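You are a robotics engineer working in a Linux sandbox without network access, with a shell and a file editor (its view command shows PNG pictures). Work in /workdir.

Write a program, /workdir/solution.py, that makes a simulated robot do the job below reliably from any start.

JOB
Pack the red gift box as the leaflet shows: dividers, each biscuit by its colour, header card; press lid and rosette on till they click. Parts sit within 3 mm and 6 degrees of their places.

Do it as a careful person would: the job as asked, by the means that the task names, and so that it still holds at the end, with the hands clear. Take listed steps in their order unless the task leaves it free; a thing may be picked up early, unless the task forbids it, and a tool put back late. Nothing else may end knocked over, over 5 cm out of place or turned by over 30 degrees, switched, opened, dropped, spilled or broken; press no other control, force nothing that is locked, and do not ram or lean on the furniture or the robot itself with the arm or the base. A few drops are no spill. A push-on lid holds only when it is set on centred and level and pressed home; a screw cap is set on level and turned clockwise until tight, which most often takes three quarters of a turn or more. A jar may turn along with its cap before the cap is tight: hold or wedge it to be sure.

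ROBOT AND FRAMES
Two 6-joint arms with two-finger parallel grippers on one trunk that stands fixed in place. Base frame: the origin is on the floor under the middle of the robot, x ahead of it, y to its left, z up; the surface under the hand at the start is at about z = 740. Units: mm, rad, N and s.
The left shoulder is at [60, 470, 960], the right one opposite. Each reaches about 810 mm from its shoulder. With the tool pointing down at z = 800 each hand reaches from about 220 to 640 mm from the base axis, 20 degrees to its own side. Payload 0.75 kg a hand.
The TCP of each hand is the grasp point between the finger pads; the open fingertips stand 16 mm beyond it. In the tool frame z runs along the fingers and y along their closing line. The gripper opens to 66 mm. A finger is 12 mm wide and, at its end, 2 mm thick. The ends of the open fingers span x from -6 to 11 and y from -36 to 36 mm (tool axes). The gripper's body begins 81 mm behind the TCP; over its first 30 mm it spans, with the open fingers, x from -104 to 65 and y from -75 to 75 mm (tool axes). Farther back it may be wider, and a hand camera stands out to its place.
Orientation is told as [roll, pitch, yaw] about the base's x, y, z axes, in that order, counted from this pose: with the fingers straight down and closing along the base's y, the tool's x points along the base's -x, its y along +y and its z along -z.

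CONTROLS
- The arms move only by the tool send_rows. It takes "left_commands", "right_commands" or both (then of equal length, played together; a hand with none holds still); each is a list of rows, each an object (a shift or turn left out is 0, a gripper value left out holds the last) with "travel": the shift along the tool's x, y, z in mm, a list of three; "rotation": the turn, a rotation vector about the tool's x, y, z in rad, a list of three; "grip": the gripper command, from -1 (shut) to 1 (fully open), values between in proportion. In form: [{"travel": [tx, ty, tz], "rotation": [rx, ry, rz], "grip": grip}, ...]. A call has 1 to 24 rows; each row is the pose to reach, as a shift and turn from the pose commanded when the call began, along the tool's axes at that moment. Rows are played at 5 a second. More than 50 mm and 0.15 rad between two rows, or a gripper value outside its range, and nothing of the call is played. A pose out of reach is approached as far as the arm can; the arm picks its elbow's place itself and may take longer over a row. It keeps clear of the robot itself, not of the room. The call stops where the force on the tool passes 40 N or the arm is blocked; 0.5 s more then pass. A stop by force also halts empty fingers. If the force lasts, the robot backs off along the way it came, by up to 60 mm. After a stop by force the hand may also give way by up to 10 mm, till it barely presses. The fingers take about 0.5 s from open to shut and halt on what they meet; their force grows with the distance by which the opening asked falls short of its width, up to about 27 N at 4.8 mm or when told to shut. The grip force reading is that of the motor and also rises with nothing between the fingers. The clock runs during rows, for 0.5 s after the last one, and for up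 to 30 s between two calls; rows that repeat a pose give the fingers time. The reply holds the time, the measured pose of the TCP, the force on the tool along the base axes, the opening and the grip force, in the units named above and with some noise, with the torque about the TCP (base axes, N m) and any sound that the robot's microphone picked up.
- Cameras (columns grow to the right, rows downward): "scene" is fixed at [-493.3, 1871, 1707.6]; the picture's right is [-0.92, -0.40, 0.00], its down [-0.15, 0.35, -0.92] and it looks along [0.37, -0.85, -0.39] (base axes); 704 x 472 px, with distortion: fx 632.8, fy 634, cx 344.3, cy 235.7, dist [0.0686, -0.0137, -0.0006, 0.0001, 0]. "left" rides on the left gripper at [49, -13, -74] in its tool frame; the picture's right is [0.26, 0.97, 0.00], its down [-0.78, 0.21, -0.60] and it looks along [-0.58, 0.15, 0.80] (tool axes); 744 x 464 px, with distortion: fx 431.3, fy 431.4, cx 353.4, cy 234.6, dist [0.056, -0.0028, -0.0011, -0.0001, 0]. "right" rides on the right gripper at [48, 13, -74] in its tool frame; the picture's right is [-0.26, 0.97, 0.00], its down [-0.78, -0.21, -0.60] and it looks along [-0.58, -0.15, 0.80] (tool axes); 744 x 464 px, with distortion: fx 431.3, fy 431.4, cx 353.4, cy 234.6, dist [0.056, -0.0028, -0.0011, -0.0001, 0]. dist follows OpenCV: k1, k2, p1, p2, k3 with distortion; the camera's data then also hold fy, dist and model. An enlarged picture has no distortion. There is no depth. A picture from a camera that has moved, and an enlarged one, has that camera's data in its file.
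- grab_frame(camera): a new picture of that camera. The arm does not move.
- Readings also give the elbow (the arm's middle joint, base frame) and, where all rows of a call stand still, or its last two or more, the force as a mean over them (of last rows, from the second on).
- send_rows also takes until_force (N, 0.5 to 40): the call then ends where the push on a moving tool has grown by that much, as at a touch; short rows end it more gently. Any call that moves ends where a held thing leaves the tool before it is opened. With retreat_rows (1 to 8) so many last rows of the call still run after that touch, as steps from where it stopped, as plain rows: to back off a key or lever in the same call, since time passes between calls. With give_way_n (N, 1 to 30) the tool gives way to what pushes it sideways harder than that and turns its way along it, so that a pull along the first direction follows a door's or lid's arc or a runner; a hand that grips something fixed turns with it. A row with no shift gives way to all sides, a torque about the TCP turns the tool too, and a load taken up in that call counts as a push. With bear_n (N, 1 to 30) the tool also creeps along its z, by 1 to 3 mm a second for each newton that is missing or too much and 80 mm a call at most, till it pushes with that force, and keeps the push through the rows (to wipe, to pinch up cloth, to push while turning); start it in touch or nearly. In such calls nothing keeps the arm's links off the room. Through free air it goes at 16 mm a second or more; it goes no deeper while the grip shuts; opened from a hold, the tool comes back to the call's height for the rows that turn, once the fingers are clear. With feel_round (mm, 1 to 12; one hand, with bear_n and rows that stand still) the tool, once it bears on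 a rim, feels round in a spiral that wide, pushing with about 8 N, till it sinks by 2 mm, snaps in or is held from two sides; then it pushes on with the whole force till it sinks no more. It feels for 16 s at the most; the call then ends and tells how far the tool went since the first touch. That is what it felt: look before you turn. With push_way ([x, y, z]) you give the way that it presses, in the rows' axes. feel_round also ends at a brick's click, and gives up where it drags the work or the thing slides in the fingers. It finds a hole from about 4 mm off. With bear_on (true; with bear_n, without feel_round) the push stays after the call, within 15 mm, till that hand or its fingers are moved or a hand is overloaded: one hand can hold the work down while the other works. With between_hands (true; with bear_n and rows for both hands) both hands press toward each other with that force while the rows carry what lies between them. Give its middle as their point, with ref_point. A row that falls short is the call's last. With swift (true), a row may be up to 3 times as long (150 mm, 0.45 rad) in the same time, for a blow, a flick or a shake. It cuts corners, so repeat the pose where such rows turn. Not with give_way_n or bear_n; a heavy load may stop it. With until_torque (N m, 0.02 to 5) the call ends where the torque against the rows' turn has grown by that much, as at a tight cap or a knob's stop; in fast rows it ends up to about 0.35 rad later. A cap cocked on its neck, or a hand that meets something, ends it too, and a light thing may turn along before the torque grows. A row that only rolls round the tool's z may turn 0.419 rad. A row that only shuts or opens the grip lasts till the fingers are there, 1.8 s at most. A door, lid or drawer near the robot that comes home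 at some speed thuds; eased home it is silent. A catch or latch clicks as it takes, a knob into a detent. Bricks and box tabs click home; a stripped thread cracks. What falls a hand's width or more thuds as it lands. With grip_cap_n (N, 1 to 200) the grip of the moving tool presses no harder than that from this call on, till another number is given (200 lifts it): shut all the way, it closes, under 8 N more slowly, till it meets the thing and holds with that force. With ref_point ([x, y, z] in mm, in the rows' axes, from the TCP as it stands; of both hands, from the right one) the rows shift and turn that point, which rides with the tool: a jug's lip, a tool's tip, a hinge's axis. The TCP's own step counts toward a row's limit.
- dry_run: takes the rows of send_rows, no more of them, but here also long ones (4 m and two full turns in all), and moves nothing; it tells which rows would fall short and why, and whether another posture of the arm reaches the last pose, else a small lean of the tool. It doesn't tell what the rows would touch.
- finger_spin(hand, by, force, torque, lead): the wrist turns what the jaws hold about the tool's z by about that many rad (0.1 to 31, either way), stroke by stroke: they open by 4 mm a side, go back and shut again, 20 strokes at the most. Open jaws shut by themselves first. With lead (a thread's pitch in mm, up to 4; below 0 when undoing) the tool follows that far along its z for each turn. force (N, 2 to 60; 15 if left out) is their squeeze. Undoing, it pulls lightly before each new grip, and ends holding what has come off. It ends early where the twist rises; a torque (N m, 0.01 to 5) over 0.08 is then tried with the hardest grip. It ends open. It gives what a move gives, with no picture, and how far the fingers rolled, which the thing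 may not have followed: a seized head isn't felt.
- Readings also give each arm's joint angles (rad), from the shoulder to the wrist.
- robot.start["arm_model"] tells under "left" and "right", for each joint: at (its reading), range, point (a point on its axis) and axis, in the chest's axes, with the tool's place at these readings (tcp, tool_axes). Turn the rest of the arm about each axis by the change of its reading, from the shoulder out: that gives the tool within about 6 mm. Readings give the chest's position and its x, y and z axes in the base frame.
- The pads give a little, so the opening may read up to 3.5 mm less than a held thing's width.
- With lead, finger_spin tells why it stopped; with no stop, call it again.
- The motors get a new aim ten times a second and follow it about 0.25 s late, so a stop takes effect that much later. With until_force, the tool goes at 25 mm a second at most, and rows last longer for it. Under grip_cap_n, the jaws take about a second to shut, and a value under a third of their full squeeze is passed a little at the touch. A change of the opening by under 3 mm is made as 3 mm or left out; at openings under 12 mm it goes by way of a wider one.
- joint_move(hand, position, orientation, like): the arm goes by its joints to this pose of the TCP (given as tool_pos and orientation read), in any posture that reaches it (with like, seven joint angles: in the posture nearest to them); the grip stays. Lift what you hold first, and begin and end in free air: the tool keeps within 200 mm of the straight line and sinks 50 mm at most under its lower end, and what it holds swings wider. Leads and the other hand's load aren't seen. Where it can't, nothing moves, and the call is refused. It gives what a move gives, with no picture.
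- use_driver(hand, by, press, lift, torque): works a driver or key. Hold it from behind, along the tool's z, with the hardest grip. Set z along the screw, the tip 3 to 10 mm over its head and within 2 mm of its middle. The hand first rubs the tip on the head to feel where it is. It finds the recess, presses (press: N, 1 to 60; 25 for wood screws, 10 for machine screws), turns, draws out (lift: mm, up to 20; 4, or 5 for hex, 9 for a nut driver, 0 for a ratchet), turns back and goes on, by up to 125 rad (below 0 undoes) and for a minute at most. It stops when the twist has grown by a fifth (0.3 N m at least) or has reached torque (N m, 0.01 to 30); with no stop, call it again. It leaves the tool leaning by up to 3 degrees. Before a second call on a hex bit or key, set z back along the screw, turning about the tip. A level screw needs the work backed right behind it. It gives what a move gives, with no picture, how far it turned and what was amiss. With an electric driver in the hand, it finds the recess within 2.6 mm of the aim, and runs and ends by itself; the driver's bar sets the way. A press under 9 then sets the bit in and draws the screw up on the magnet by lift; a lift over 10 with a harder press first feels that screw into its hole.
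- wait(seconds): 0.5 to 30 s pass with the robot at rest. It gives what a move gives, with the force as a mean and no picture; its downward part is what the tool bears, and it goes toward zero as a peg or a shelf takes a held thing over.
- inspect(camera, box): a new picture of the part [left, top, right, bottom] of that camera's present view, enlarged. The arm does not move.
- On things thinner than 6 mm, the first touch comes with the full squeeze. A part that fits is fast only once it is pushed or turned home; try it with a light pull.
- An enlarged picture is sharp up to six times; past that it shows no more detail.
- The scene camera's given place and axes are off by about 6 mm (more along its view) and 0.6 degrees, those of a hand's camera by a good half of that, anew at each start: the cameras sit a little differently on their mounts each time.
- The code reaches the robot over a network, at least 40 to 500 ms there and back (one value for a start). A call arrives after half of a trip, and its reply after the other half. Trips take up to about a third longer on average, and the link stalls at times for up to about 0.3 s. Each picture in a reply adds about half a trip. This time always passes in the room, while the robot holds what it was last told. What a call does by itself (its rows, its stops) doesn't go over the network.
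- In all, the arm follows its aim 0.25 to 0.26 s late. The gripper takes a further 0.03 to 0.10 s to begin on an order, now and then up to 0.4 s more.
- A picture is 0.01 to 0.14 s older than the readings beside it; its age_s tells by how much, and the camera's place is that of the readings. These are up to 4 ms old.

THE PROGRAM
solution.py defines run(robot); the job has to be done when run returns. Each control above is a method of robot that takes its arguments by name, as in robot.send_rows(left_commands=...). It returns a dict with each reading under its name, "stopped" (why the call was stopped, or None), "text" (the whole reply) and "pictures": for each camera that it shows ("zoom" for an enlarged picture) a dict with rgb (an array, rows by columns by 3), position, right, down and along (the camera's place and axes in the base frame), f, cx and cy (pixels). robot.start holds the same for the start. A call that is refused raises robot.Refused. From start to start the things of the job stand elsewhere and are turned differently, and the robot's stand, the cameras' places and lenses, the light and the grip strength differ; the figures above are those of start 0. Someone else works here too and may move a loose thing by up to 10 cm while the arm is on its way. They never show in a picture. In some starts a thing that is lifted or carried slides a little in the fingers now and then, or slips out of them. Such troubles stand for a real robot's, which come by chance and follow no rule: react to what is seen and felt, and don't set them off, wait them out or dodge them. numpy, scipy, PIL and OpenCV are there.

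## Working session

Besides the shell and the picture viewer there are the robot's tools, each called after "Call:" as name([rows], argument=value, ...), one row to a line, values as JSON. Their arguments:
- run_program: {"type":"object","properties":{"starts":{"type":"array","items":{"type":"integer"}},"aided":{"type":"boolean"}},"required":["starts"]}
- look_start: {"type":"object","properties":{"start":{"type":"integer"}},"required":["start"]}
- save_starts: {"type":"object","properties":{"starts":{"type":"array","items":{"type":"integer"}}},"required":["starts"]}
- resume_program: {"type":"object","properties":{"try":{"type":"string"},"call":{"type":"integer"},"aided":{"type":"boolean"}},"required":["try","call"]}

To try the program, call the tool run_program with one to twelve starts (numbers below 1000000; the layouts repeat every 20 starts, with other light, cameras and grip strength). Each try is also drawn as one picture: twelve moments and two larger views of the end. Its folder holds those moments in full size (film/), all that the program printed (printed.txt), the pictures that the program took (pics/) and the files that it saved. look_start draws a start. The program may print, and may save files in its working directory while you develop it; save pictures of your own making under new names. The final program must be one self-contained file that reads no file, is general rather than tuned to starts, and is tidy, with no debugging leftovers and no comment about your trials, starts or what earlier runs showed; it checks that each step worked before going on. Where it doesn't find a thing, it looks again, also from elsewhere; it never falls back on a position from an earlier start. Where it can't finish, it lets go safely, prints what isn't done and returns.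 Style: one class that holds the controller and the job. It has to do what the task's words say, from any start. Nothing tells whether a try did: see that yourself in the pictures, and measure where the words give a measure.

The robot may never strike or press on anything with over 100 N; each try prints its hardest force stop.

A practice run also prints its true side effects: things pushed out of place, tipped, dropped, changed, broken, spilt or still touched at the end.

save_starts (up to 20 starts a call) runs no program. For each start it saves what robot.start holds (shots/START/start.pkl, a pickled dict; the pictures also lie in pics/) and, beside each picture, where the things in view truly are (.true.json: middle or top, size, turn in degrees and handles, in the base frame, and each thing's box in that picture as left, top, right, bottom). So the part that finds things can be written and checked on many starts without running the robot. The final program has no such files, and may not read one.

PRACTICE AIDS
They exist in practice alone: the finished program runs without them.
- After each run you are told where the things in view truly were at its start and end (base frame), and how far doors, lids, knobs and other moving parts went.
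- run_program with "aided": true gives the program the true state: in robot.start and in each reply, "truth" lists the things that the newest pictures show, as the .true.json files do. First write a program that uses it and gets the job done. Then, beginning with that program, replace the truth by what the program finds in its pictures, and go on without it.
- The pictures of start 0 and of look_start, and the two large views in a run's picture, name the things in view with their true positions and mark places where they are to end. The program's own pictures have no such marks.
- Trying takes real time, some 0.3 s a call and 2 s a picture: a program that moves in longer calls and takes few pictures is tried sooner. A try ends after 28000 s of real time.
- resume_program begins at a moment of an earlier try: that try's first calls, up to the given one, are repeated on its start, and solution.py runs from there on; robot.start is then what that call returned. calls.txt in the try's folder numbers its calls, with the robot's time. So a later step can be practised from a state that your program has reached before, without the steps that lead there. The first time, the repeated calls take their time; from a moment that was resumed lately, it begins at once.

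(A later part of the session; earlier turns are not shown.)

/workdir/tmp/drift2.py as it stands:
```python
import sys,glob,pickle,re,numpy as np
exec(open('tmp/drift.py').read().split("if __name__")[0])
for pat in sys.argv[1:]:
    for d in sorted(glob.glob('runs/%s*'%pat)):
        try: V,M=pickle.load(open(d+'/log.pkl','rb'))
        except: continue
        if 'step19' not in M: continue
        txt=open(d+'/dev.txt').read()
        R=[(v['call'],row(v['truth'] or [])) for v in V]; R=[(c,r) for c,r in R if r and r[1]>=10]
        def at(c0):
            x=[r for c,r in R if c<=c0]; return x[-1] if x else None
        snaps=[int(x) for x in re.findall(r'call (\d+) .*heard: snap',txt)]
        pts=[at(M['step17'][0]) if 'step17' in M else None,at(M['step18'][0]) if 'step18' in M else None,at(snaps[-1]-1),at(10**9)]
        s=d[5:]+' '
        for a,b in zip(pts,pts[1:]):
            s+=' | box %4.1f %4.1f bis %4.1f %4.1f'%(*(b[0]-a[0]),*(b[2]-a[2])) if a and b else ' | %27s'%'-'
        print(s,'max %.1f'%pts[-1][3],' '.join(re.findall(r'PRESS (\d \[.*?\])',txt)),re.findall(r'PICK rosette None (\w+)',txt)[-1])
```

```bash
cd /workdir; grep "packed\|Not done\|Trouble\|TWISTED" runs/064*/dev.txt | cut -c1-220; python tmp/fin.py 064; python tmp/drift2.py 064
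```

```text
runs/064_start100/dev.txt:TWISTED -3.8
runs/064_start100/dev.txt:The box is packed.
runs/064_start101/dev.txt:Trouble: a biscuit is not seen to lie in its place
runs/064_start101/dev.txt:TWISTED -10.1
runs/064_start101/dev.txt:The box is packed.
runs/064_start102/dev.txt:TWISTED -7.4
runs/064_start102/dev.txt:The box is packed.
runs/064_start106/dev.txt:TWISTED 10.4
runs/064_start106/dev.txt:The box is packed.
runs/064_start107/dev.txt:TWISTED -5.1
runs/064_start107/dev.txt:The box is packed.
runs/064_start110/dev.txt:TWISTED 6.4
runs/064_start110/dev.txt:The box is packed.
runs/064_start112/dev.txt:TWISTED -11.4
runs/064_start112/dev.txt:The box is packed.
runs/064_start114/dev.txt:Trouble: the lid is not between the fingers
runs/064_start114/dev.txt:TWISTED -5.3
runs/064_start114/dev.txt:The box is packed.
runs/064_start118/dev.txt:TWISTED 10.2
runs/064_start118/dev.txt:Trouble: the right arm met something on its way
runs/064_start118/dev.txt:Trouble: the lid is not between the fingers
runs/064_start118/dev.txt:The box is packed.
runs/064_start119/dev.txt:TWISTED -7.7
runs/064_start119/dev.txt:The box is packed.
runs/064_start126/dev.txt:Trouble: no finger gets at the biscuit
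runs/064_start126/dev.txt:Trouble: no finger gets at the biscuit
runs/064_start126/dev.txt:Trouble: no finger gets at the biscuit
runs/064_start126/dev.txt:Trouble: no finger gets at the biscuit
runs/064_start126/dev.txt:Trouble: no finger gets at the biscuit
runs/064_start126/dev.txt:Trouble: no finger gets at the biscuit
runs/064_start126/dev.txt:Trouble: no finger gets at the biscuit
runs/064_start126/dev.txt:Trouble: no finger gets at the biscuit
runs/064_start126/dev.txt:Trouble: a biscuit is not seen to lie in its place
runs/064_start126/dev.txt:TWISTED -5.6
runs/064_start126/dev.txt:Trouble: the right arm cannot reach along its way
runs/064_start126/dev.txt:Trouble: the right arm cannot reach its goal
runs/064_start126/dev.txt:Trouble: the right arm cannot reach its goal
runs/064_start126/dev.txt:The box is packed.
runs/064_start138/dev.txt:TWISTED 10.4
runs/064_start138/dev.txt:The box is packed.
runs/064_start100 11 [2.3 2.3 2.1 1.4] div 0.1 strokes 5
runs/064_start101 11 [2.2 2.  1.5 1.4] div 0.1 strokes 22
runs/064_start102 11 [1.4 1.3 1.1 1.1] div 0.0 strokes 5
runs/064_start106 11 [2.1 1.4 1.2 1.2] div 0.2 strokes 6
runs/064_start107 11 [2.7 1.9 1.7 1.6] div 0.8 strokes 4
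runs/064_start110 11 [2.4 1.5 1.3 0.9] div 0.8 strokes 6
runs/064_start112 11 [1.8 1.1 1.1 1. ] div 1.0 strokes 11
runs/064_start114 11 [2.3 1.3 1.  1. ] div 0.6 strokes 9
runs/064_start118 11 [1.9 1.4 1.3 1.2] div 0.2 strokes 11
runs/064_start119 11 [3.3 2.4 1.6 1.3] div 0.8 strokes 7
runs/064_start126 11 [2.6 2.1 1.8 1.7] div 0.7 strokes 5
runs/064_start138 11 [2.4 1.5 1.3 1.3] div 0.2 strokes 9
132 rms [0.82 0.88] mean [ 0.2  -0.02] [(1.5, 23), (2, 13), (2.5, 3), (3, 1)]
{'name': 'long divider', 'centre': [519.0, -3.0, 758.0], 'size': [190.0, 2.0, 28.0], 'yaw': -90.0, 'tilt': 0, 'foot_top_z': [744.0, 772.0]} {'name': 'iced biscuit', 'centre': [544.0, 68.0, 752.0], 'size': [37.0, 37.0, 16.0], 'yaw': -33.0, 'tilt': 0, 'foot_top_z': [744.0, 760.0]}
064_start100  | box  0.0 -2.0 bis  0.1  0.5 | box  2.0  3.0 bis  0.0 -0.5 | box -1.0 -2.0 bis -0.2  0.1 max 2.2 9 [-5. -6.  1.] 5 [-6. -7. -4.] 4 [-3. -3. -1.] right
064_start101  | box  2.0  2.3 bis -0.6  0.2 | box  1.0  0.3 bis  0.1 -0.3 | box -1.0 -0.7 bis  0.6  0.1 max 2.2 4 [ 3.  2. -2.] 2 [3. 4. 1.] right
064_start102  | box  0.0  1.0 bis  0.3 -0.5 | box  0.0 -1.0 bis -0.2  0.4 | box  0.0  0.0 bis  0.0  0.0 max 1.4 4 [ 3.  6. -1.] 4 [ 1.  0. -1.] left
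064_start106  | box  0.0  2.0 bis  0.1 -0.9 | box  1.0  0.0 bis -0.2  0.2 | box  0.0  0.0 bis  0.0  0.0 max 2.2 4 [-7. -7. -2.] 4 [-14. -13.  -1.] right
064_start107  | box  2.0  1.0 bis  0.2  0.4 | box -2.0 -1.0 bis -0.4 -0.1 | box -0.5  0.0 bis  0.1  0.1 max 1.5 5 [-4. -5. -1.] 5 [-7. 10. -0.] right
064_start110  | box -1.0  0.3 bis  0.5 -0.2 | box  0.0  0.3 bis  0.1 -0.2 | box  0.0 -0.3 bis -0.4  0.2 max 2.1 5 [ 3.  2. -0.] 3 [12. 11.  2.] right
064_start112  | box  0.0  0.0 bis -0.1  0.0 | box  0.0  0.0 bis  0.0  0.0 | box  0.0  0.0 bis  0.0  0.0 max 2.0 4 [-5. -2. -5.] 3 [-4. -2.  0.] right
064_start114  | box -1.0  0.7 bis -0.5 -0.3 | box -1.0 -0.7 bis  0.5 -0.2 | box  0.0  0.0 bis  0.0  0.0 max 2.2 5 [-3. -2. -1.] 4 [ 2.  0. -0.] right
064_start118  | box  0.0  0.0 bis  0.0  0.0 | box  2.0  1.0 bis  0.2  0.2 | box  0.0  0.0 bis -0.3 -0.1 max 2.0 4 [-13. -11.  -3.] 3 [6. 7. 0.] right
064_start119  | box  0.0  0.0 bis  0.5  0.2 | box  0.5  1.3 bis  0.1 -0.2 | box  0.0  0.0 bis -0.1  0.0 max 3.0 5 [ 4.  5. -1.] 3 [ 1. -0.  0.] right
064_start126  | box  0.0  0.0 bis -0.1  0.5 | box  1.0  1.0 bis  0.0 -0.5 | box -1.0 -1.0 bis  0.5  0.6 max 2.8 5 [-11. -12.  -2.] 3 [0. 0. 2.] right
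064_start138  | box  1.0  0.0 bis -0.1  0.4 | box  0.0  1.0 bis -0.4 -0.3 | box  0.0  0.0 bis  0.2  0.0 max 2.2 4 [-16. -18.  -0.] 3 [-16. -14.  -2.] right
```

```bash
cd /workdir; wc -l src/*.py; cat tmp/exp.py; cat tmp/chk.py; cat tmp/exam.py
```

```text
   136 src/arm.py
    83 src/geo.py
   457 src/job1.py
   144 src/job2.py
   472 src/job3.py
   130 src/job4.py
     4 src/job5.py
   389 src/things.py
   290 src/vis.py
  2105 total
def body(job):
    rng=np.random.default_rng(int(abs(job.left.joints.sum())*1e4))
    lower,pick=job.lower,job.pick
    def off_lower(arm,place):
        if place[0,3]>40 and place[1,3]>-30:
            a=rng.uniform(0,2*np.pi); d=np.r_[3*np.cos(a),3*np.sin(a),0]; print('OFFSET',d); place=shifted(place,d)
        lower(arm,place)
    def off_pick(plan):
        pick(plan)
        if plan.thing.kind is LID and not hasattr(job,'twisted'):
            job.twisted=yaw=rng.choice([-1,1])*rng.uniform(0.06,0.2); print('TWISTED %.1f'%np.degrees(yaw)); plan.thing.pose=plan.thing.pose@pose(axes=about(Z,yaw))
    job.lower,job.pick=off_lower,off_pick
    job.work()
def run(robot): dev_run(robot, body)
import numpy as np
D={
2012:([(514,-155),(466,-155),(490,-106),(490,-154),(490,-203)],[(443,-83),(442,-131),(442,-179),(490,-178),(490,-82),(490,-130),(539,-130),(490,-227),(538,-82),(443,-227),(538,-178)]),
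2013:([(416,44),(464,44),(440,-4),(440,92),(440,44)],[(393,116),(392,19),(441,21),(440,116),(440,68),(489,68),(489,19),(488,116),(392,-28),(441,-29),(488,-29)]),
2014:([(514,-57),(466,-57),(490,-106),(490,-57),(491,-9)],[(443,14),(442,-34),(491,-33),(443,-130),(539,-129),(539,14),(490,-82),(491,-128),(442,-82),(538,-33),(540,-81)]),
2015:([(469,-5),(517,-5),(492,43),(492,-5),(493,-53)],[(445,66),(493,66),(444,-30),(540,19),(445,17),(493,20),(492,-28),(542,-29),(540,69),(444,-77),(493,-78)]),
2016:([(465,-56),(416,-56),(441,-104),(440,-56),(440,-8)],[(393,15),(489,-128),(441,-33),(392,-129),(394,-34),(393,-80),(489,-31),(440,-129),(488,16),(440,-80),(489,-79)]),
2017:([(466,-154),(417,-154),(441,-202),(442,-106),(442,-154)],[(490,-178),(394,-129),(394,-179),(442,-178),(443,-84),(442,-131),(490,-130),(392,-82),(491,-82),(394,-226),(441,-226)]),
2018:([(517,-5),(565,-5),(541,43),(541,-53),(541,-5)],[(493,68),(492,19),(540,19),(493,-76),(542,66),(589,67),(588,18),(588,-29),(493,-30),(540,-30),(541,-77)]),
2019:([(514,-6),(466,-7),(490,41),(490,-7),(490,-54)],[(443,64),(538,-78),(442,-31),(538,16),(491,64),(540,66),(490,-30),(538,-31),(490,16),(442,-78),(489,-78)]),
2020:([(418,-56),(466,-56),(442,-104),(442,-56),(442,-8)],[(396,16),(395,-33),(491,16),(394,-129),(490,-128),(443,-32),(491,-30),(442,-128),(394,-81),(442,-80),(491,-80)]),
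2021:([(465,-107),(416,-107),(441,-156),(441,-59),(441,-107)],[(393,-35),(393,-83),(490,-35),(394,-178),(442,-34),(393,-132),(441,-130),(441,-179),(442,-82),(491,-81),(490,-130)]),
2022:([(417,44),(465,44),(441,-4),(441,92),(441,44)],[(393,116),(394,67),(441,21),(440,117),(442,67),(489,67),(490,19),(488,116),(441,-28),(489,-29)]),
2023:([(466,-105),(418,-105),(442,-153),(442,-56),(442,-105)],[(394,-32),(393,-81),(393,-128),(443,-129),(491,-177),(491,-32),(490,-80),(441,-178),(441,-80),(394,-178),(491,-128)]),
}
for s,(d,b) in D.items():
    c=np.mean(d,0); p=np.array(b)-c
    q=np.column_stack([np.round(p[:,0]/48)*48,np.round((p[:,1]-24)/48)*48+24])
    print(s,c,len({tuple(x) for x in q}),np.sort(np.hypot(*(p-q).T))[::-1][:3].round(1))
import re,glob,sys,numpy as np
R=[]
for pat in sys.argv[1:]:
  for d in sorted(glob.glob('runs/%s*/dev.txt'%pat)):
    for l in open(d):
        m=re.match(r'\s+EXAM (pink|green|white|brown) True \[(\S+) (\S+) .*TRUE \[(\S+) (\S+) ',l)
        if m and np.hypot(float(m[4]),float(m[5]))<10: R.append((m[1],*map(float,m.groups()[1:])))
A=np.array([r[1:] for r in R]); C=np.array([r[0] for r in R]); E=A[:,:2]-A[:,2:]
print(len(A),'err mean',E.mean(0).round(2),'std',E.std(0).round(2),'true std',A[:,2:].std(0).round(2))
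for c in set(C): print(c,(C==c).sum(),E[C==c].mean(0).round(2),E[C==c].std(0).round(2),np.sort(np.hypot(*E[C==c].T))[-4:].round(1))
m=np.hypot(*A[:,:2].T); t=np.hypot(*A[:,2:].T)
for lo,hi in ((0,.8),(.8,1.2),(1.2,1.5),(1.5,1.9),(1.9,2.5),(2.5,9)): k=(m>=lo)&(m<hi); print(lo,hi,k.sum(),np.sort(t[k])[-6:].round(1),t[k].mean().round(2))
```

```bash
cd /workdir; for s in 119 126; do echo == $s; grep -n "EXAM\|STROKE\|OFFSET\|Trouble\|SINKS" runs/064_start$s/dev.txt | cut -c1-200 | tail -60; done
```

```text
== 119
32:   SINKS 29 True height 27.9
36:   SINKS 20 True height 18.2
39:   SINKS 0 True height 2.6
59:   SINKS 29 True height 29.0
63:   SINKS 20 True height 20.7
66:   SINKS 0 True height 2.9
95:   SINKS 23 True height 21.7
101:   SINKS 9 False height 14.3
111:   SINKS 23 True height 19.3
115:   SINKS 9 True height 8.1
118:   SINKS 0 True height 2.1
138:   SINKS 23 True height 22.1
142:   SINKS 9 True height 8.7
145:   SINKS 0 True height -1.2
165:   SINKS 23 True height 20.3
169:   SINKS 9 True height 9.2
172:   SINKS 0 True height 2.5
320:OFFSET [-1.2   2.75  0.  ]
338:OFFSET [-2.62 -1.47  0.  ]
367:OFFSET [-1.32  2.7   0.  ]
414:   EXAM brown True [1.1 -0.8 -0.0 | 0.0 -0.0 -45.0] TRUE [0.8 -1.1 0.0] 1.4
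415:   EXAM pink True [0.7 -0.4 -0.1 | -0.0 -0.0 -45.0] TRUE [0.8 46.9 0.0] 46.9
416:   EXAM pink True [1.0 -1.4 -0.0 | -0.0 0.0 -45.0] TRUE [0.8 -1.0 0.0] 1.3
417:   EXAM green True [-0.0 -0.8 -0.0 | 0.0 -0.0 -45.0] TRUE [-0.1 -1.0 0.0] 1.0
418:   EXAM green True [0.4 2.6 0.0 | 0.0 -0.0 -45.0] TRUE [-0.2 3.1 0.0] 3.1
419:   EXAM white True [-2.6 -1.3 -0.0 | -0.0 -0.0 -45.0] TRUE [-2.1 -1.9 0.0] 2.8
429:   STROKE pink [-1.04  1.38  0.  ] 11
439:   STROKE green [-0.42 -2.58 -0.  ] 11
452:   STROKE white [2.6  1.33 0.  ] 16
458:   EXAM pink True [1.1 -1.7 0.0 | 0.0 0.0 0.0] TRUE [1.0 -1.0 0.0] 1.4
459:   EXAM green True [0.6 1.5 0.0 | -0.0 0.0 0.0] TRUE [-0.0 2.0 0.0] 2.0
460:   EXAM white True [1.2 -1.9 0.0 | -0.0 0.0 0.0] TRUE [1.0 -2.0 0.0] 2.2
470:   STROKE pink [-1.06  1.74 -0.  ] 11
480:   STROKE white [-1.18  1.95 -0.  ] 11
485:   EXAM pink True [-0.4 0.8 -0.0 | -0.0 0.0 -0.0] TRUE [-0.1 1.2 0.0] 1.2
486:   EXAM white True [-1.6 0.5 0.0 | 0.0 0.0 -0.0] TRUE [-1.0 0.3 0.0] 1.1
494:   EXAM green True [0.6 -0.8 -0.0 | -0.0 -0.0 -45.0] TRUE [1.1 -0.9 0.0] 1.4
495:   EXAM white False [-1.9 -0.5 -0.0 | 0.0 -0.0 -45.0] TRUE [-0.8 0.1 0.0] 0.8
496:   EXAM white True [-0.2 0.1 -0.1 | -0.0 -0.0 -45.0] TRUE [0.1 0.2 0.0] 0.2
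497:   EXAM brown True [-0.7 -0.1 0.0 | -0.0 0.0 -45.0] TRUE [-0.8 0.2 0.0] 0.8
498:   EXAM brown True [-1.8 2.1 0.1 | -0.0 0.0 45.0] TRUE [-0.9 2.3 0.0] 2.5
499:   EXAM pink True [-0.1 -0.1 -0.0 | -0.0 -0.0 45.0] TRUE [0.2 0.3 0.0] 0.4
512:   STROKE brown [ 1.82 -2.14 -0.  ] 14
516:   EXAM white False [-1.9 -0.5 -0.0 | 0.0 -0.0 -45.0] TRUE [-0.7 0.0 0.0] 0.7
517:   EXAM brown True [-0.0 3.3 -0.0 | 0.0 0.0 0.0] TRUE [0.1 3.4 0.0] 3.4
526:   STROKE brown [ 0.01 -3.29  0.  ] 9
530:   EXAM white False [-1.9 -0.5 -0.0 | 0.0 -0.0 -45.0] TRUE [-0.7 0.0 0.0] 0.7
531:   EXAM brown True [-0.5 1.3 0.0 | 0.0 -0.0 -0.0] TRUE [0.1 1.4 0.0] 1.4
535:   EXAM white True [-1.2 0.7 -0.0 | 0.0 -0.0 -45.0] TRUE [-0.6 -0.0 0.0] 0.6
554:   SINKS 6.5 True height 10.2
577:   SINKS -4 True height 0.9
600:   SINKS 8 True height 6.7
603:   SINKS -1 True height 1.5
== 126
90:   SINKS 9 True height 5.5
93:   SINKS 0 True height -1.4
113:   SINKS 23 True height 22.5
117:   SINKS 9 True height 7.1
120:   SINKS 0 True height -0.6
140:   SINKS 23 True height 19.9
144:   SINKS 9 True height 8.5
147:   SINKS 0 True height 0.4
339:OFFSET [-2.97  0.41  0.  ]
368:OFFSET [-2.07 -2.17  0.  ]
397:OFFSET [ 2.93 -0.66  0.  ]
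433:   EXAM brown True [1.6 -0.5 -0.0 | -0.0 -0.0 -45.0] TRUE [1.1 -0.9 0.0] 1.4
434:   EXAM pink True [0.6 -0.2 -0.0 | -0.0 -0.0 -45.0] TRUE [0.2 -47.9 0.0] 47.9
435:   EXAM pink True [2.0 0.4 0.0 | 0.0 -0.0 -45.0] TRUE [2.1 0.2 0.0] 2.1
436:   EXAM green True [0.7 -0.2 -0.0 | 0.0 -0.0 -45.0] TRUE [1.2 0.2 0.0] 1.2
437:   EXAM green True [-3.2 1.6 0.0 | 0.0 -0.0 -45.0] TRUE [-2.9 1.3 0.0] 3.1
438:   EXAM white True [-2.5 -2.5 -0.1 | 0.0 -0.0 45.0] TRUE [-1.8 -1.7 0.0] 2.5
448:   STROKE brown [-1.62  0.52  0.  ] 11
457:   STROKE pink [-2.   -0.41 -0.  ] 11
458:Trouble: no finger gets at the biscuit
467:   STROKE white [2.5 2.5 0. ] 10
474:   EXAM brown True [0.0 -0.0 -0.0 | -0.0 -0.0 0.0] TRUE [0.4 -0.8 0.0] 0.9
475:   EXAM pink True [0.5 1.0 0.0 | -0.0 0.0 -0.0] TRUE [1.4 1.2 0.0] 1.8
476:   EXAM green True [-3.2 1.4 0.0 | -0.0 0.0 -0.0] TRUE [-2.6 1.2 0.0] 2.9
477:   EXAM white True [-0.5 -1.0 -0.0 | 0.0 0.0 0.0] TRUE [0.4 -0.8 0.0] 0.9
478:Trouble: no finger gets at the biscuit
482:   EXAM green True [-3.3 1.6 -0.0 | -0.0 0.0 -0.0] TRUE [-2.6 1.2 0.0] 2.9
483:Trouble: no finger gets at the biscuit
487:   EXAM green True [-3.4 1.4 -0.0 | -0.0 0.0 -0.0] TRUE [-2.6 1.2 0.0] 2.9
488:Trouble: no finger gets at the biscuit
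492:   EXAM green True [-3.5 1.6 -0.0 | -0.0 0.0 -0.0] TRUE [-2.6 1.2 0.0] 2.9
493:Trouble: no finger gets at the biscuit
497:   EXAM green True [-3.5 1.7 -0.0 | -0.0 0.0 -0.0] TRUE [-2.6 1.2 0.0] 2.9
498:Trouble: no finger gets at the biscuit
502:   EXAM green True [-3.5 1.6 0.0 | -0.0 0.0 -0.0] TRUE [-2.6 1.2 0.0] 2.9
503:Trouble: no finger gets at the biscuit
507:   EXAM green True [-3.4 1.6 -0.0 | -0.0 0.0 -0.0] TRUE [-2.6 1.2 0.0] 2.9
508:Trouble: no finger gets at the biscuit
509:Trouble: a biscuit is not seen to lie in its place
517:   EXAM green True [0.7 0.6 -0.0 | -0.0 -0.0 45.0] TRUE [0.4 0.2 0.0] 0.4
518:   EXAM white False [-0.8 -0.5 0.0 | -0.0 -0.0 45.0] TRUE [0.4 0.2 0.0] 0.5
519:   EXAM white True [0.3 0.7 -0.0 | 0.0 -0.0 45.0] TRUE [0.4 0.2 0.0] 0.5
520:   EXAM brown True [0.5 1.6 -0.1 | 0.0 0.0 45.0] TRUE [1.4 1.2 0.0] 1.9
521:   EXAM brown True [2.7 0.5 0.1 | -0.0 0.0 45.0] TRUE [3.4 0.2 0.0] 3.4
522:   EXAM pink True [0.6 0.6 -0.0 | -0.0 -0.0 45.0] TRUE [1.4 0.2 0.0] 1.4
535:   STROKE brown [-0.54 -1.59  0.  ] 13
545:   STROKE brown [-2.67 -0.49 -0.  ] 11
550:   EXAM white False [-0.8 -0.5 0.0 | -0.0 -0.0 45.0] TRUE [0.1 0.2 0.0] 0.3
551:   EXAM brown True [1.2 0.6 -0.0 | 0.0 -0.0 0.0] TRUE [2.1 0.2 0.0] 2.1
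552:   EXAM brown True [-0.3 -0.1 0.0 | -0.0 0.0 0.0] TRUE [0.2 -0.8 0.0] 0.9
556:   EXAM white True [-0.2 0.6 0.0 | -0.0 -0.0 45.0] TRUE [0.1 0.2 0.0] 0.3
575:   SINKS 6.5 True height 10.5
598:   SINKS -4 False height 7.8
607:   SINKS -4 True height 0.8
630:   SINKS 8 False height 10.5
633:Trouble: the right arm cannot reach along its way
635:Trouble: the right arm cannot reach its goal
637:Trouble: the right arm cannot reach its goal
670:   SINKS 8 True height 9.6
673:   SINKS -1 True height 1.1
```

```bash
cd /workdir; cat src/job3.py
```

```text
    # ------------------------------------------------------------ planning

    def effort(self, arm, tips, opening, blocks, others=None):
        """What speaks against working with the fingertips at this pose; infinite without reach or room.

        The other arm counts only where its joint angles are given.
        """
        tool, body = tips @ inverse(TIPS), hand_points(opening)
        low, high = (self.joints_for(arm, shifted(tool, rise * Z), SPARE / 2) for rise in (0, HOVER))
        if low is None or high is None:
            return np.inf
        room = clearance(carry(tool, body), blocks)
        if others is not None:
            wide = hand_points(FULL_OPENING)
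            room = min(room, *(self.apart(arm, joints, wide, others) - 12 for joints in (low, high)))
        if room < 1.5:
            return np.inf
        stretch = 0.3 / (low[2] - arm.bend) ** 2 + 0.05 / (arm.limits[1, 1] - low[1])
        tight = any(self.joints_for(arm, shifted(tool, rise * Z), SPARE) is None for rise in (0, HOVER))
        return (low[5] / 2.5) ** 2 + low[3] ** 2 + stretch + 3 * tight + 3 / room

    def plan(self, thing, source, target, arms, giver=None):
        """The easiest way for one of the arms to take a thing from one pose to another, or None.

        The giver's joint angles are those of the other arm, where that holds the thing at the source.
        """
        kind, blocks, plans = thing.kind, self.obstacles(thing), []
        packing = self.in_box(target)
        ends = ((target, kind.set if packing else kind.taken, kind.parting, kind.poised if packing else [pose()], None),
                (source, kind.taken, kind.opening, [pose()], giver))
        for arm, (grasp, cost) in itertools.product(arms, kind.offer if in_air(target) else kind.grasps):
            frames = []
            cost += sum(2 + 3 * (arm is failed.arm and grasp is failed.grasp) for failed in self.failures
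                        if distance(failed.source, source) < 20)
            for frame, yaws, opening, poised, others in ends:
                options = [frame @ pose(axes=about(Z, yaw)) for yaw in yaws]
                efforts = [max(self.effort(arm, option @ each @ grasp, opening, blocks, others) for each in poised)
                           for option in options]
                cost += min(efforts)
                if cost == np.inf:
                    break
                frames.append(options[np.argmin(efforts)])
            else:
                plans.append(Record(cost=cost, arm=arm, thing=thing, grasp=grasp, source=frames[1], meeting=None,
                                    place=inverse(self.box()) @ frames[0]))
        return cheapest(plans)

    def in_box(self, frame):
        over = np.all(np.abs(carry(inverse(self.box()), frame[:3, 3])[:2]) < np.add(BOX.half, (20, 0)))
        return over and not in_air(frame)

    # ------------------------------------------------------------ watching a part

    def corners(self, thing, frame=None):
        return carry(self.where(thing) if frame is None else frame, CORNERS * thing.kind.half)

    def observe(self, arm, kind, frame):
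        """Turns the other hand's camera on a part that will have this pose; on a face, if the part is flat."""
        other, place = self.other(arm), carry(frame, (0 if kind is LID else 25) * Z)
        facing = place - other.base[:3, 3]
        if kind in FLAT:
            facing = frame[:3, 0] * np.sign(frame[:3, 0] @ facing)
        azimuth = np.arctan2(facing[1], facing[0]) + (0.0, 0.3, -0.3)[len(self.failures) % 3]
        tool = self.vantage(other, place, 280 if kind is LID else 220, azimuth, 0.9, 0.33)
        if tool is None:
            raise RuntimeError(f"the {other.name} hand finds no place to watch from")
        away = np.max(np.abs(difference(tool, self.tool(other)) * (1, 1, 1, 200, 200, 200)))
        if away > (60 if kind is BISCUIT else 35):
            self.go(other, tool)

    def watch(self, thing, reaches, guesses=()):
        """Measures a thing at the box with both hands' cameras."""
        box = carry(self.box(), CORNERS * (*BOX.half, 0) + BOX.height * Z)
        points = np.vstack([box, self.corners(thing)])
        return self.sight(thing, [self.snap(arm, points) for arm in self.arms], reaches, guesses)

    def miss(self, thing, place):
        """Shift and turn of a thing from a place in the box's frame, in that place's axes."""
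        return six_of(inverse(self.box() @ place) @ self.where(thing))

    def height(self, thing, place):
        """How far the highest corner of a thing stands over its place. Of the clear lid, only the knob is trusted."""
        if thing.kind is LID:
            return self.miss(thing, place)[2]
        return np.max(self.corners(thing)[:, 2] - self.corners(thing, self.box() @ place)[:, 2])

    # ------------------------------------------------------------ taking and setting

    def descend(self, arm, goal, pace):
        """Slides the empty hand down, and backs off where it lands on something."""
        if not self.slide(arm, goal, pace) or difference(self.tool(arm), goal)[2] > 9:
            self.withdraw(arm)
            raise RuntimeError(f"the {arm.name} hand has landed on something")

    def close_on(self, plan):
        """Aims the plan's hand at the part by sight, and shuts it there. Tells whether the part was seen."""
        arm, thing, kind = plan.arm, plan.thing, plan.thing.kind

        def goal(rise=0.0):
            return shifted(self.where(thing) @ plan.grasp @ inverse(TIPS), rise * Z)

        self.open_wide(arm)
        self.go(arm, goal(HOVER))
        if kind is CARD:
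            self.observe(arm, kind, self.where(thing))
        if thing.arm:
            self.attend_held(thing, 0.3)
        else:
            self.attend(thing, kind.loose)
        lookers, guesses = (self.arms, ALONG_STAND) if kind is CARD else ([arm], ())
        if not self.sight(thing, [self.snap(each) for each in lookers], (12, 7, 3, 1.5, 1), guesses):
            return False
        self.set_opening(arm, kind.opening)
        above = kind.half[2] - plan.grasp[2, 3] + 4
        self.descend(arm, goal(above), 15.0)
        self.settle(arm, goal(above), 1.0, 2.5, 0.015)
        while True:
            self.descend(arm, goal(), 8.0)
            self.settle(arm, goal(), 0.6, 1.2, 0.008)
            self.set_opening(arm, 0.0, grip_cap_n=kind.squeeze)
            if kind is not BISCUIT or arm.gap > BISCUIT_GAP or not self.take_lower(thing):
                return True
            self.set_opening(arm, kind.opening)

    def take_lower(self, thing):
        """Takes a biscuit to lie on the table, not on the tray. Tells whether that is news."""
        height, thing.pose[2, 3] = thing.pose[2, 3], TABLE + BISCUIT.half[2]
        return height > thing.pose[2, 3] + 2

    def hold(self, plan):
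        """Notes that the plan's hand has the part."""
        arm, thing = plan.arm, plan.thing
        held = inverse(self.tool(arm) @ TIPS) @ self.where(thing)
        thing.pose = pose(held[:3, 3] * (1, 0, 1), plan.grasp[:3, :3].T)
        thing.arm, thing.lodged, arm.held = arm, False, thing

    def pick(self, plan):
        arm, thing = plan.arm, plan.thing
        thing.pose, thing.lodged, thing.packed = plan.source.copy(), thing.packed, False
        if thing.kind is BISCUIT and any(distance(failed.source, plan.source) < 20 for failed in self.failures):
            self.take_lower(thing)
        if not self.close_on(plan):
            self.lose(thing)
            raise RuntimeError(f"the {thing.kind.name} is not where it was")
        self.hold(plan)
        self.check_grip(arm)
        self.withdraw(arm)
        self.check_grip(arm)

    def hand_over(self, plan):
        """Passes the held part to the other hand at the plan's meeting place, and makes the plan that hand's."""
        giver, taker, thing = plan.arm, self.other(plan.arm), plan.thing
        self.go(giver, self.goal(giver, plan.meeting))
        self.observe(giver, thing.kind, self.where(thing))
        self.measure_held(giver)
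        self.slide(giver, self.goal(giver, plan.meeting))
        second = self.plan(thing, self.where(thing), self.box() @ plan.place, [taker], giver.joints)
        if second is None:
            raise RuntimeError(f"the {taker.name} hand cannot get at the {thing.kind.name}")
        thing.pose = inverse(self.tool(giver) @ TIPS) @ second.source
        if not (self.close_on(second) and self.grips(taker, thing.kind)):
            self.set_opening(taker, thing.kind.opening)
            self.withdraw(taker)
            raise RuntimeError(f"the {taker.name} hand has missed the {thing.kind.name}")
        self.hold(second)
        giver.held, plan.arm, plan.place, plan.meeting = None, taker, second.place, None
        self.set_opening(giver, 2 * thing.kind.opening)
        self.slide(giver, self.tool(giver) @ pose(-60 * Z))

    def grips(self, arm, kind):
        return max(kind.width - 7, 0.5) < arm.gap < kind.width + 4

    def check_grip(self, arm):
        thing = arm.held
        if not self.grips(arm, thing.kind):
            self.release(arm, thing.kind.opening)
            self.lose(thing)
            raise RuntimeError(f"the {thing.kind.name} is not between the fingers")

    def release(self, arm, opening):
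        thing = arm.held
        thing.pose, thing.arm, arm.held = self.where(thing), None, None
        self.set_opening(arm, opening)

    def goal(self, arm, place, rise=0.0):
        """The tool's pose at which the held part stands this high over a place in the box's frame."""
        return shifted(self.box() @ place @ inverse(TIPS @ arm.held.pose), rise * Z)

    def set_down(self, arm, place):
        """Sets the held part down outside the box."""
        thing = arm.held
        self.go(arm, self.goal(arm, place, HOVER))
        self.slide(arm, self.goal(arm, place, 25))
        self.settle(arm, self.goal(arm, place, 25), 1.0, 3.0, 0.01)
        self.check_grip(arm)
        self.slide(arm, self.goal(arm, place, 1.5), 8.0, free=False)
        self.release(arm, thing.kind.opening)
        self.withdraw(arm)
        thing.pose = self.box() @ place

    def measure_held(self, arm):
        """Finds how the part lies in the fingers, also where it has slid."""
        thing = arm.held
        thing.lodged = False
        self.check_grip(arm)
        self.attend_held(thing)
        guesses = SLIPS if thing.kind in FLAT else ()
        if thing.kind is LID:
            guesses = [six_of(thing.pose @ pose(axes=axes) @ inverse(thing.pose)) for axes in TWISTS] + PIVOTS
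        if not self.watch(thing, (10, 6, 3, 1.5, 0.8), guesses):
            raise RuntimeError(f"the {thing.kind.name} is not seen in the hand")

    def line_up(self, arm, place):
        """Brings the held part to just over the mouth that it has to enter."""
        rise = arm.held.kind.entry + 3
        self.measure_held(arm)
        self.slide(arm, self.goal(arm, place, rise), 6.0)
        self.settle(arm, self.goal(arm, place, rise), 1.0, 2.5, 0.008)
        self.attend_held(arm.held, 0.5)
        self.watch(arm.held, (4, 2, 1, 0.7))
        self.settle(arm, self.goal(arm, place, rise), 0.5, 2.5, 0.004)

    def sinks(self, arm, place, stage):
        """Lowers the held part by one stage, and once more with wider rocking if need be. Tells whether it went in."""
        thing, (rise, limit, *rocking) = arm.held, stage
        goal, thing.lodged = self.goal(arm, place, rise), rise <= 0
        if rise > 0 and thing.kind is not CARD:
            self.settle(arm, self.goal(arm, place, self.miss(thing, place)[2]), 0.7, 3.0, 0.008, 0.04, free=False)
        for push in (1, 2):
            shifts = [(self.box() @ place)[:3, :3] @ shift * push for shift in rocking]
            if not self.slide(arm, shifted(goal, -3 * (push - 1) * Z), 1.5 if shifts else 2.5, False, shifts):
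                return False
            self.loosen_box()
            self.attend(thing, (1, 0.3, 1.5, 0.006, 0.04, 0.006))
            seen = self.watch(thing, (8, 4, 2, 1), PIVOTS) or thing.lodged
            if not seen or np.any(np.abs(self.miss(thing, shifted(place, max(rise, 0) * Z))) > thing.kind.astray):
                return False
            if self.height(thing, place) < limit:
                return True
        return False

    def leave(self, arm, thing, place):
        """Takes the hand off a part that it has let go, and makes sure that the part sits in its place."""
        self.withdraw(arm)
        thing.pose, thing.packed = place, True
        self.loosen_box()
        self.open_wide(arm)
        self.attend(thing, thing.kind.seated)
        if not (self.watch(thing, (6, 3, 1.5, 0.8)) or self.examine([thing])):
            self.lose(thing)
            raise RuntimeError(f"the {thing.kind.name} is not seen in its place")

    def examine(self, things):
        """Measures packed things from above, with one hand after the other. Lists those that were seen."""
        views, middle = [], np.mean([self.where(thing)[:3, 3] for thing in things], 0)
        for arm in self.arms:
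            self.open_wide(arm)
            tool = self.vantage(arm, middle, 200 + 8 * len(things), self.bearing(arm, middle), 0.25, 0.42, alone=True)
            if tool is not None:
                self.go(arm, tool)
                views.append(self.snap(arm))
                self.sight_box(views[-1], (4, 2, 1))

        def seen(thing):
            if thing.kind is not BISCUIT:
                self.attend(thing, thing.kind.seated)
                return self.sight(thing, views, (6, 3, 1.5, 0.8), RAISED)
            place = spot_hole(views, self.where(thing)[:3, 3])
            if place is not None:
                thing.pose = by_hole = pose(carry(inverse(self.box()), place), thing.pose[:3, :3])
                self.attend(thing, np.multiply(BISCUIT.seated, 0.2))
                self.sight(thing, views, (1.5, 0.8))
                thing.pose = blend(thing.pose, by_hole, 0.3)
            return place is not None
        return [thing for thing in things if views and seen(thing)]

    def touch(self, thing, point):
        """Brings the handier arm's shut fingers to just over a point on a thing. Gives the arm and its pose there."""
        blocks, over = self.obstacles(thing), pose(point + 3 * Z)
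        choice = cheapest(Record(cost=2 * cost + self.effort(arm, over @ tips, 0.0, blocks), arm=arm, tips=tips)
                          for arm in self.arms for tips, cost in TOUCHES)
        if choice.cost == np.inf:
            raise RuntimeError(f"no finger gets at the {thing.kind.name}")
        arm, tool = choice.arm, inverse(self.box()) @ pose(point) @ choice.tips @ inverse(TIPS)
        self.open_wide(arm)
        self.go(arm, shifted(self.box() @ tool, HOVER * Z))
        self.sight_box(self.snap(arm), (4, 2, 1))
        self.set_opening(arm, 0.0)
        self.slide(arm, shifted(self.box() @ tool, 4 * Z), 8.0)
        self.settle(arm, shifted(self.box() @ tool, 4 * Z), 1.0, 1.5, 0.05, 0.03)
        return arm, self.box() @ tool

    def stroke(self, thing, point, shift):
        """Lays the fingertips lightly on a point of a thing, and moves them sideways."""
        arm, tool = self.touch(thing, point)
        load = arm.load
        for depth in np.arange(0.0, 6.0, 1.2):
            self.slide(arm, shifted(tool, -depth * Z), 2.0, free=False)
            if arm.load > load + 1.8 and difference(self.tool(arm), tool)[2] > 1 - depth:
                break
        goal = shifted(self.tool(arm), shift - 2 * Z)
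        for _ in range(3):
            if np.linalg.norm(difference(goal, self.tool(arm))[:2]) > 0.8:
                self.slide(arm, goal, 1.0, free=False)
        self.withdraw(arm)
        self.loosen_box()

    def back_out(self, arm, place):
        self.withdraw(arm, HOVER - self.miss(arm.held, place)[2])
        self.loosen_box()

    def check_seat(self, arm, thing, place):
        """Takes the hand off a flat part, and makes sure that the part is down in its slot."""
        self.leave(arm, thing, place)
        if self.height(thing, place) > 3 and self.examine([thing]) and self.height(thing, place) > 3:
            raise RuntimeError(f"the {thing.kind.name} stands too high")
        thing.pose, self.focus = place, None

    def insert(self, arm, place):
        """Sets a divider into its slots."""
        thing, kind = arm.held, arm.held.kind
        self.go(arm, self.goal(arm, place, HOVER))
        self.observe(arm, kind, self.box() @ place)
        for _ in range(5):
            self.line_up(arm, place)
            if all(self.sinks(arm, place, stage) for stage in kind.stages):
                self.release(arm, kind.parting)
                return self.check_seat(arm, thing, place)
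            self.back_out(arm, place)
        raise RuntimeError(f"the {kind.name} does not go in")

    def way_in(self, arm, upright):
        """How far the held card has to lean for the arm to reach its pocket, and which corner goes in first."""
        blocks = self.obstacles(arm.held)

        def cost(lean, side):
            places = (cocked(leaned(upright, lean), side, angle, 0.0) for angle in (CARD_COCK, 0.0))
            efforts = (self.effort(arm, self.goal(arm, place) @ TIPS, 0.0, blocks) for place in places)
            return lean_cost(lean) + max(efforts)

        way = cheapest(Record(cost=cost(lean, side), lean=lean, side=side)
                       for lean in (*CARD_LEANS, CARD_LEANS[-1] + 0.08) for side in (1, -1))
        return way.lean, way.side

    def hook_in(self, arm, place, side):
        """Dips one corner of the card into the pocket and slides it against the pocket's end."""
        entering, against = (cocked(place, side, CARD_COCK, inset) for inset in (3.5, -1.0))
        self.go(arm, self.goal(arm, entering, HOVER))
        self.observe(arm, CARD, self.box() @ place)
        self.line_up(arm, entering)
        self.slide(arm, self.goal(arm, entering, CARD_HOOKED), 2.5, free=False)
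        self.settle(arm, self.goal(arm, entering, CARD_HOOKED), 1.5, 2.5, 0.02, 0.03, free=False)
        corner = 0, side * CARD.half[1], -CARD.half[2]
        now = carry(self.where(arm.held), corner)
        self.nudge(arm, now, (carry(self.box() @ against, corner) - now) * (1, 1, 0))

    def tuck(self, arm, place):
        """Sets the card into its pocket, corner first. Where it has to lean, it is stood up once its foot is in."""
        thing, upright = arm.held, leaned(place, np.arcsin(place[0, 2]))
        for _ in range(5):
            lean, side = self.way_in(arm, upright)
            self.hook_in(arm, leaned(upright, lean), side)
            place = cocked(leaned(upright, lean), side, 0.0, -1.3)
            if all(self.sinks(arm, place, stage) for stage in (CARD.stages[:1] if lean else CARD.stages)):
                tips = inverse(self.box()) @ self.goal(arm, upright, CARD_HOOKED - 2) @ TIPS
                self.release(arm, CARD.parting)
                if lean:
                    self.stand_up(arm, tips, lean)
                return self.check_seat(arm, thing, upright)
            self.back_out(arm, place)
        raise RuntimeError("the card does not go in")

    def stand_up(self, arm, tips, lean):
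        """Pushes the leaning card upright with the near finger, so that it slides home.

        The pose of the tips, in the box's frame, is that at which they would hold the upright card.
        """
        for more in np.arange(0, 0.5, 0.05):
            axes = about(Y, -lean - more) @ tips[:3, :3]
            goal = self.box() @ pose(tips[:3, 3] + (CARD.parting / 2 - 1) * X, axes) @ inverse(TIPS)
            if self.joints_for(arm, goal, SPARE) is not None:
                self.slide(arm, goal, 3.0, free=False)
                self.settle(arm, goal, 1.0, 3.0, 0.03, 0.03, free=False)
                return

    def lower(self, arm, place):
        """Lets a biscuit down into its cell as far as the fingers have room, and lets it go."""
        thing, kind = arm.held, arm.held.kind
        self.go(arm, self.goal(arm, place, HOVER))
        self.observe(arm, kind, self.box() @ place)
        self.measure_held(arm)
        fingers, blocks = hand_points(kind.parting), self.obstacles(thing)
        drop = next(rise for rise in range(40)
                    if rise == 39 or clearance(carry(self.goal(arm, place, rise - 1), fingers), blocks) > 1.5)
        self.slide(arm, self.goal(arm, place, kind.entry))
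        self.settle(arm, self.goal(arm, place, kind.entry), 1.0, 3, 0.02, 0.03)
        self.attend_held(thing, 0.5)
        self.watch(thing, (4, 2, 1, 0.7))
        for _ in range(4):
            self.slide(arm, self.goal(arm, place, drop), 6.0)
            if self.settle(arm, self.goal(arm, place, drop), 0.5, 2.5, 0.03, 0.03, free=False):
                break
            self.slide(arm, self.goal(arm, place, kind.entry), 6.0)
        else:
            raise RuntimeError("the biscuit cannot be held over its place")
        self.check_grip(arm)
        self.release(arm, kind.parting)
        self.leave(arm, thing, place)

    def centre_biscuits(self, steps):
        """Measures these steps' biscuits, and strokes each one that lies off its place towards it."""
        def shift(step):
            return (self.box() @ step.place - self.where(step.thing))[:3, 3] * (1, 1, 0)

        for play in BISCUIT_PLAYS:
            seen = [id(thing) for thing in self.examine([step.thing for step in steps])]
            steps = [step for step in steps if id(step.thing) not in seen or np.linalg.norm(shift(step)) > play]
            if not steps:
                return
            for step in steps:
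                if id(step.thing) in seen:
                    top = carry(self.where(step.thing), BISCUIT.half[2] * Z)
                    self.attempt(self.stroke, step.thing, top, shift(step))
                    step.thing.pose = step.place
        raise RuntimeError("a biscuit is not seen to lie in its place")

    def press(self, arm, tool):
        """Pushes straight down at this pose, harder and harder, till something clicks, and eases off again.

        Each joint is commanded on by as much as it gives under the push, so that the fingertips stay where they are.
        """
        clicks, joints, force = self.clicks, self.joints_for(arm, tool), 0.0
        joints = arm.joints if joints is None else joints
        give = point_jacobian(arm, joints, tool[:3, :3] @ TIPS[:3, 3]).T @ -Z / STIFFNESS
        lead = np.where(give > 0, *arm.lead) * (np.abs(give) > 0.3 * np.abs(give).max())
        rest = joints + sag(arm, joints)
        while self.clicks == clicks and max(force, arm.load) < HARDEST_PUSH:
            if not self.play(arm, [rest + lead + (force + more) * give for more in (1, 2, 3, 3, 3)]):
                return
            force += 3
        self.play(arm, [rest + share * (lead + force * give) for share in np.linspace(1, 0, 8)])

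    def press_on(self, arm, place):
        """Sets the lid or the rosette on and presses it home; the rosette, which slides in a grip, on its top."""
        thing, kind, clicks = arm.held, arm.held.kind, self.clicks
        self.go(arm, self.goal(arm, place, HOVER))
        self.observe(arm, kind, self.box() @ place)
        self.slide(arm, self.goal(arm, place, kind.entry + 10))
        for _ in range(5):
            self.line_up(arm, place)
            sunk = all(self.sinks(arm, place, stage) for stage in kind.stages)
            if sunk and kind is LID and self.clicks == clicks:
                self.press(arm, self.tool(arm))
            if self.clicks > clicks or sunk and kind is ROSETTE:
                break
            self.withdraw(arm, kind.entry + 10)
            self.loosen_box()
        else:
            raise RuntimeError(f"the {kind.name} does not go on")
        self.release(arm, kind.parting)
        self.leave(arm, thing, place)
        for _ in range(3):
            if self.clicks == clicks:
                arm, tool = self.touch(thing, carry(self.box() @ place, (kind.half[2] + 2) * Z))
                tool = tool @ pose(-FINGER_CORNER * (tool[2, 0] < -0.1))
                self.slide(arm, tool, 2.0, free=False)
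                self.press(arm, shifted(tool, -2 * Z))
                self.leave(arm, thing, place)
        if self.clicks == clicks:
            raise RuntimeError(f"the {kind.name} does not click home")
        thing.pose, self.focus = place, None
```

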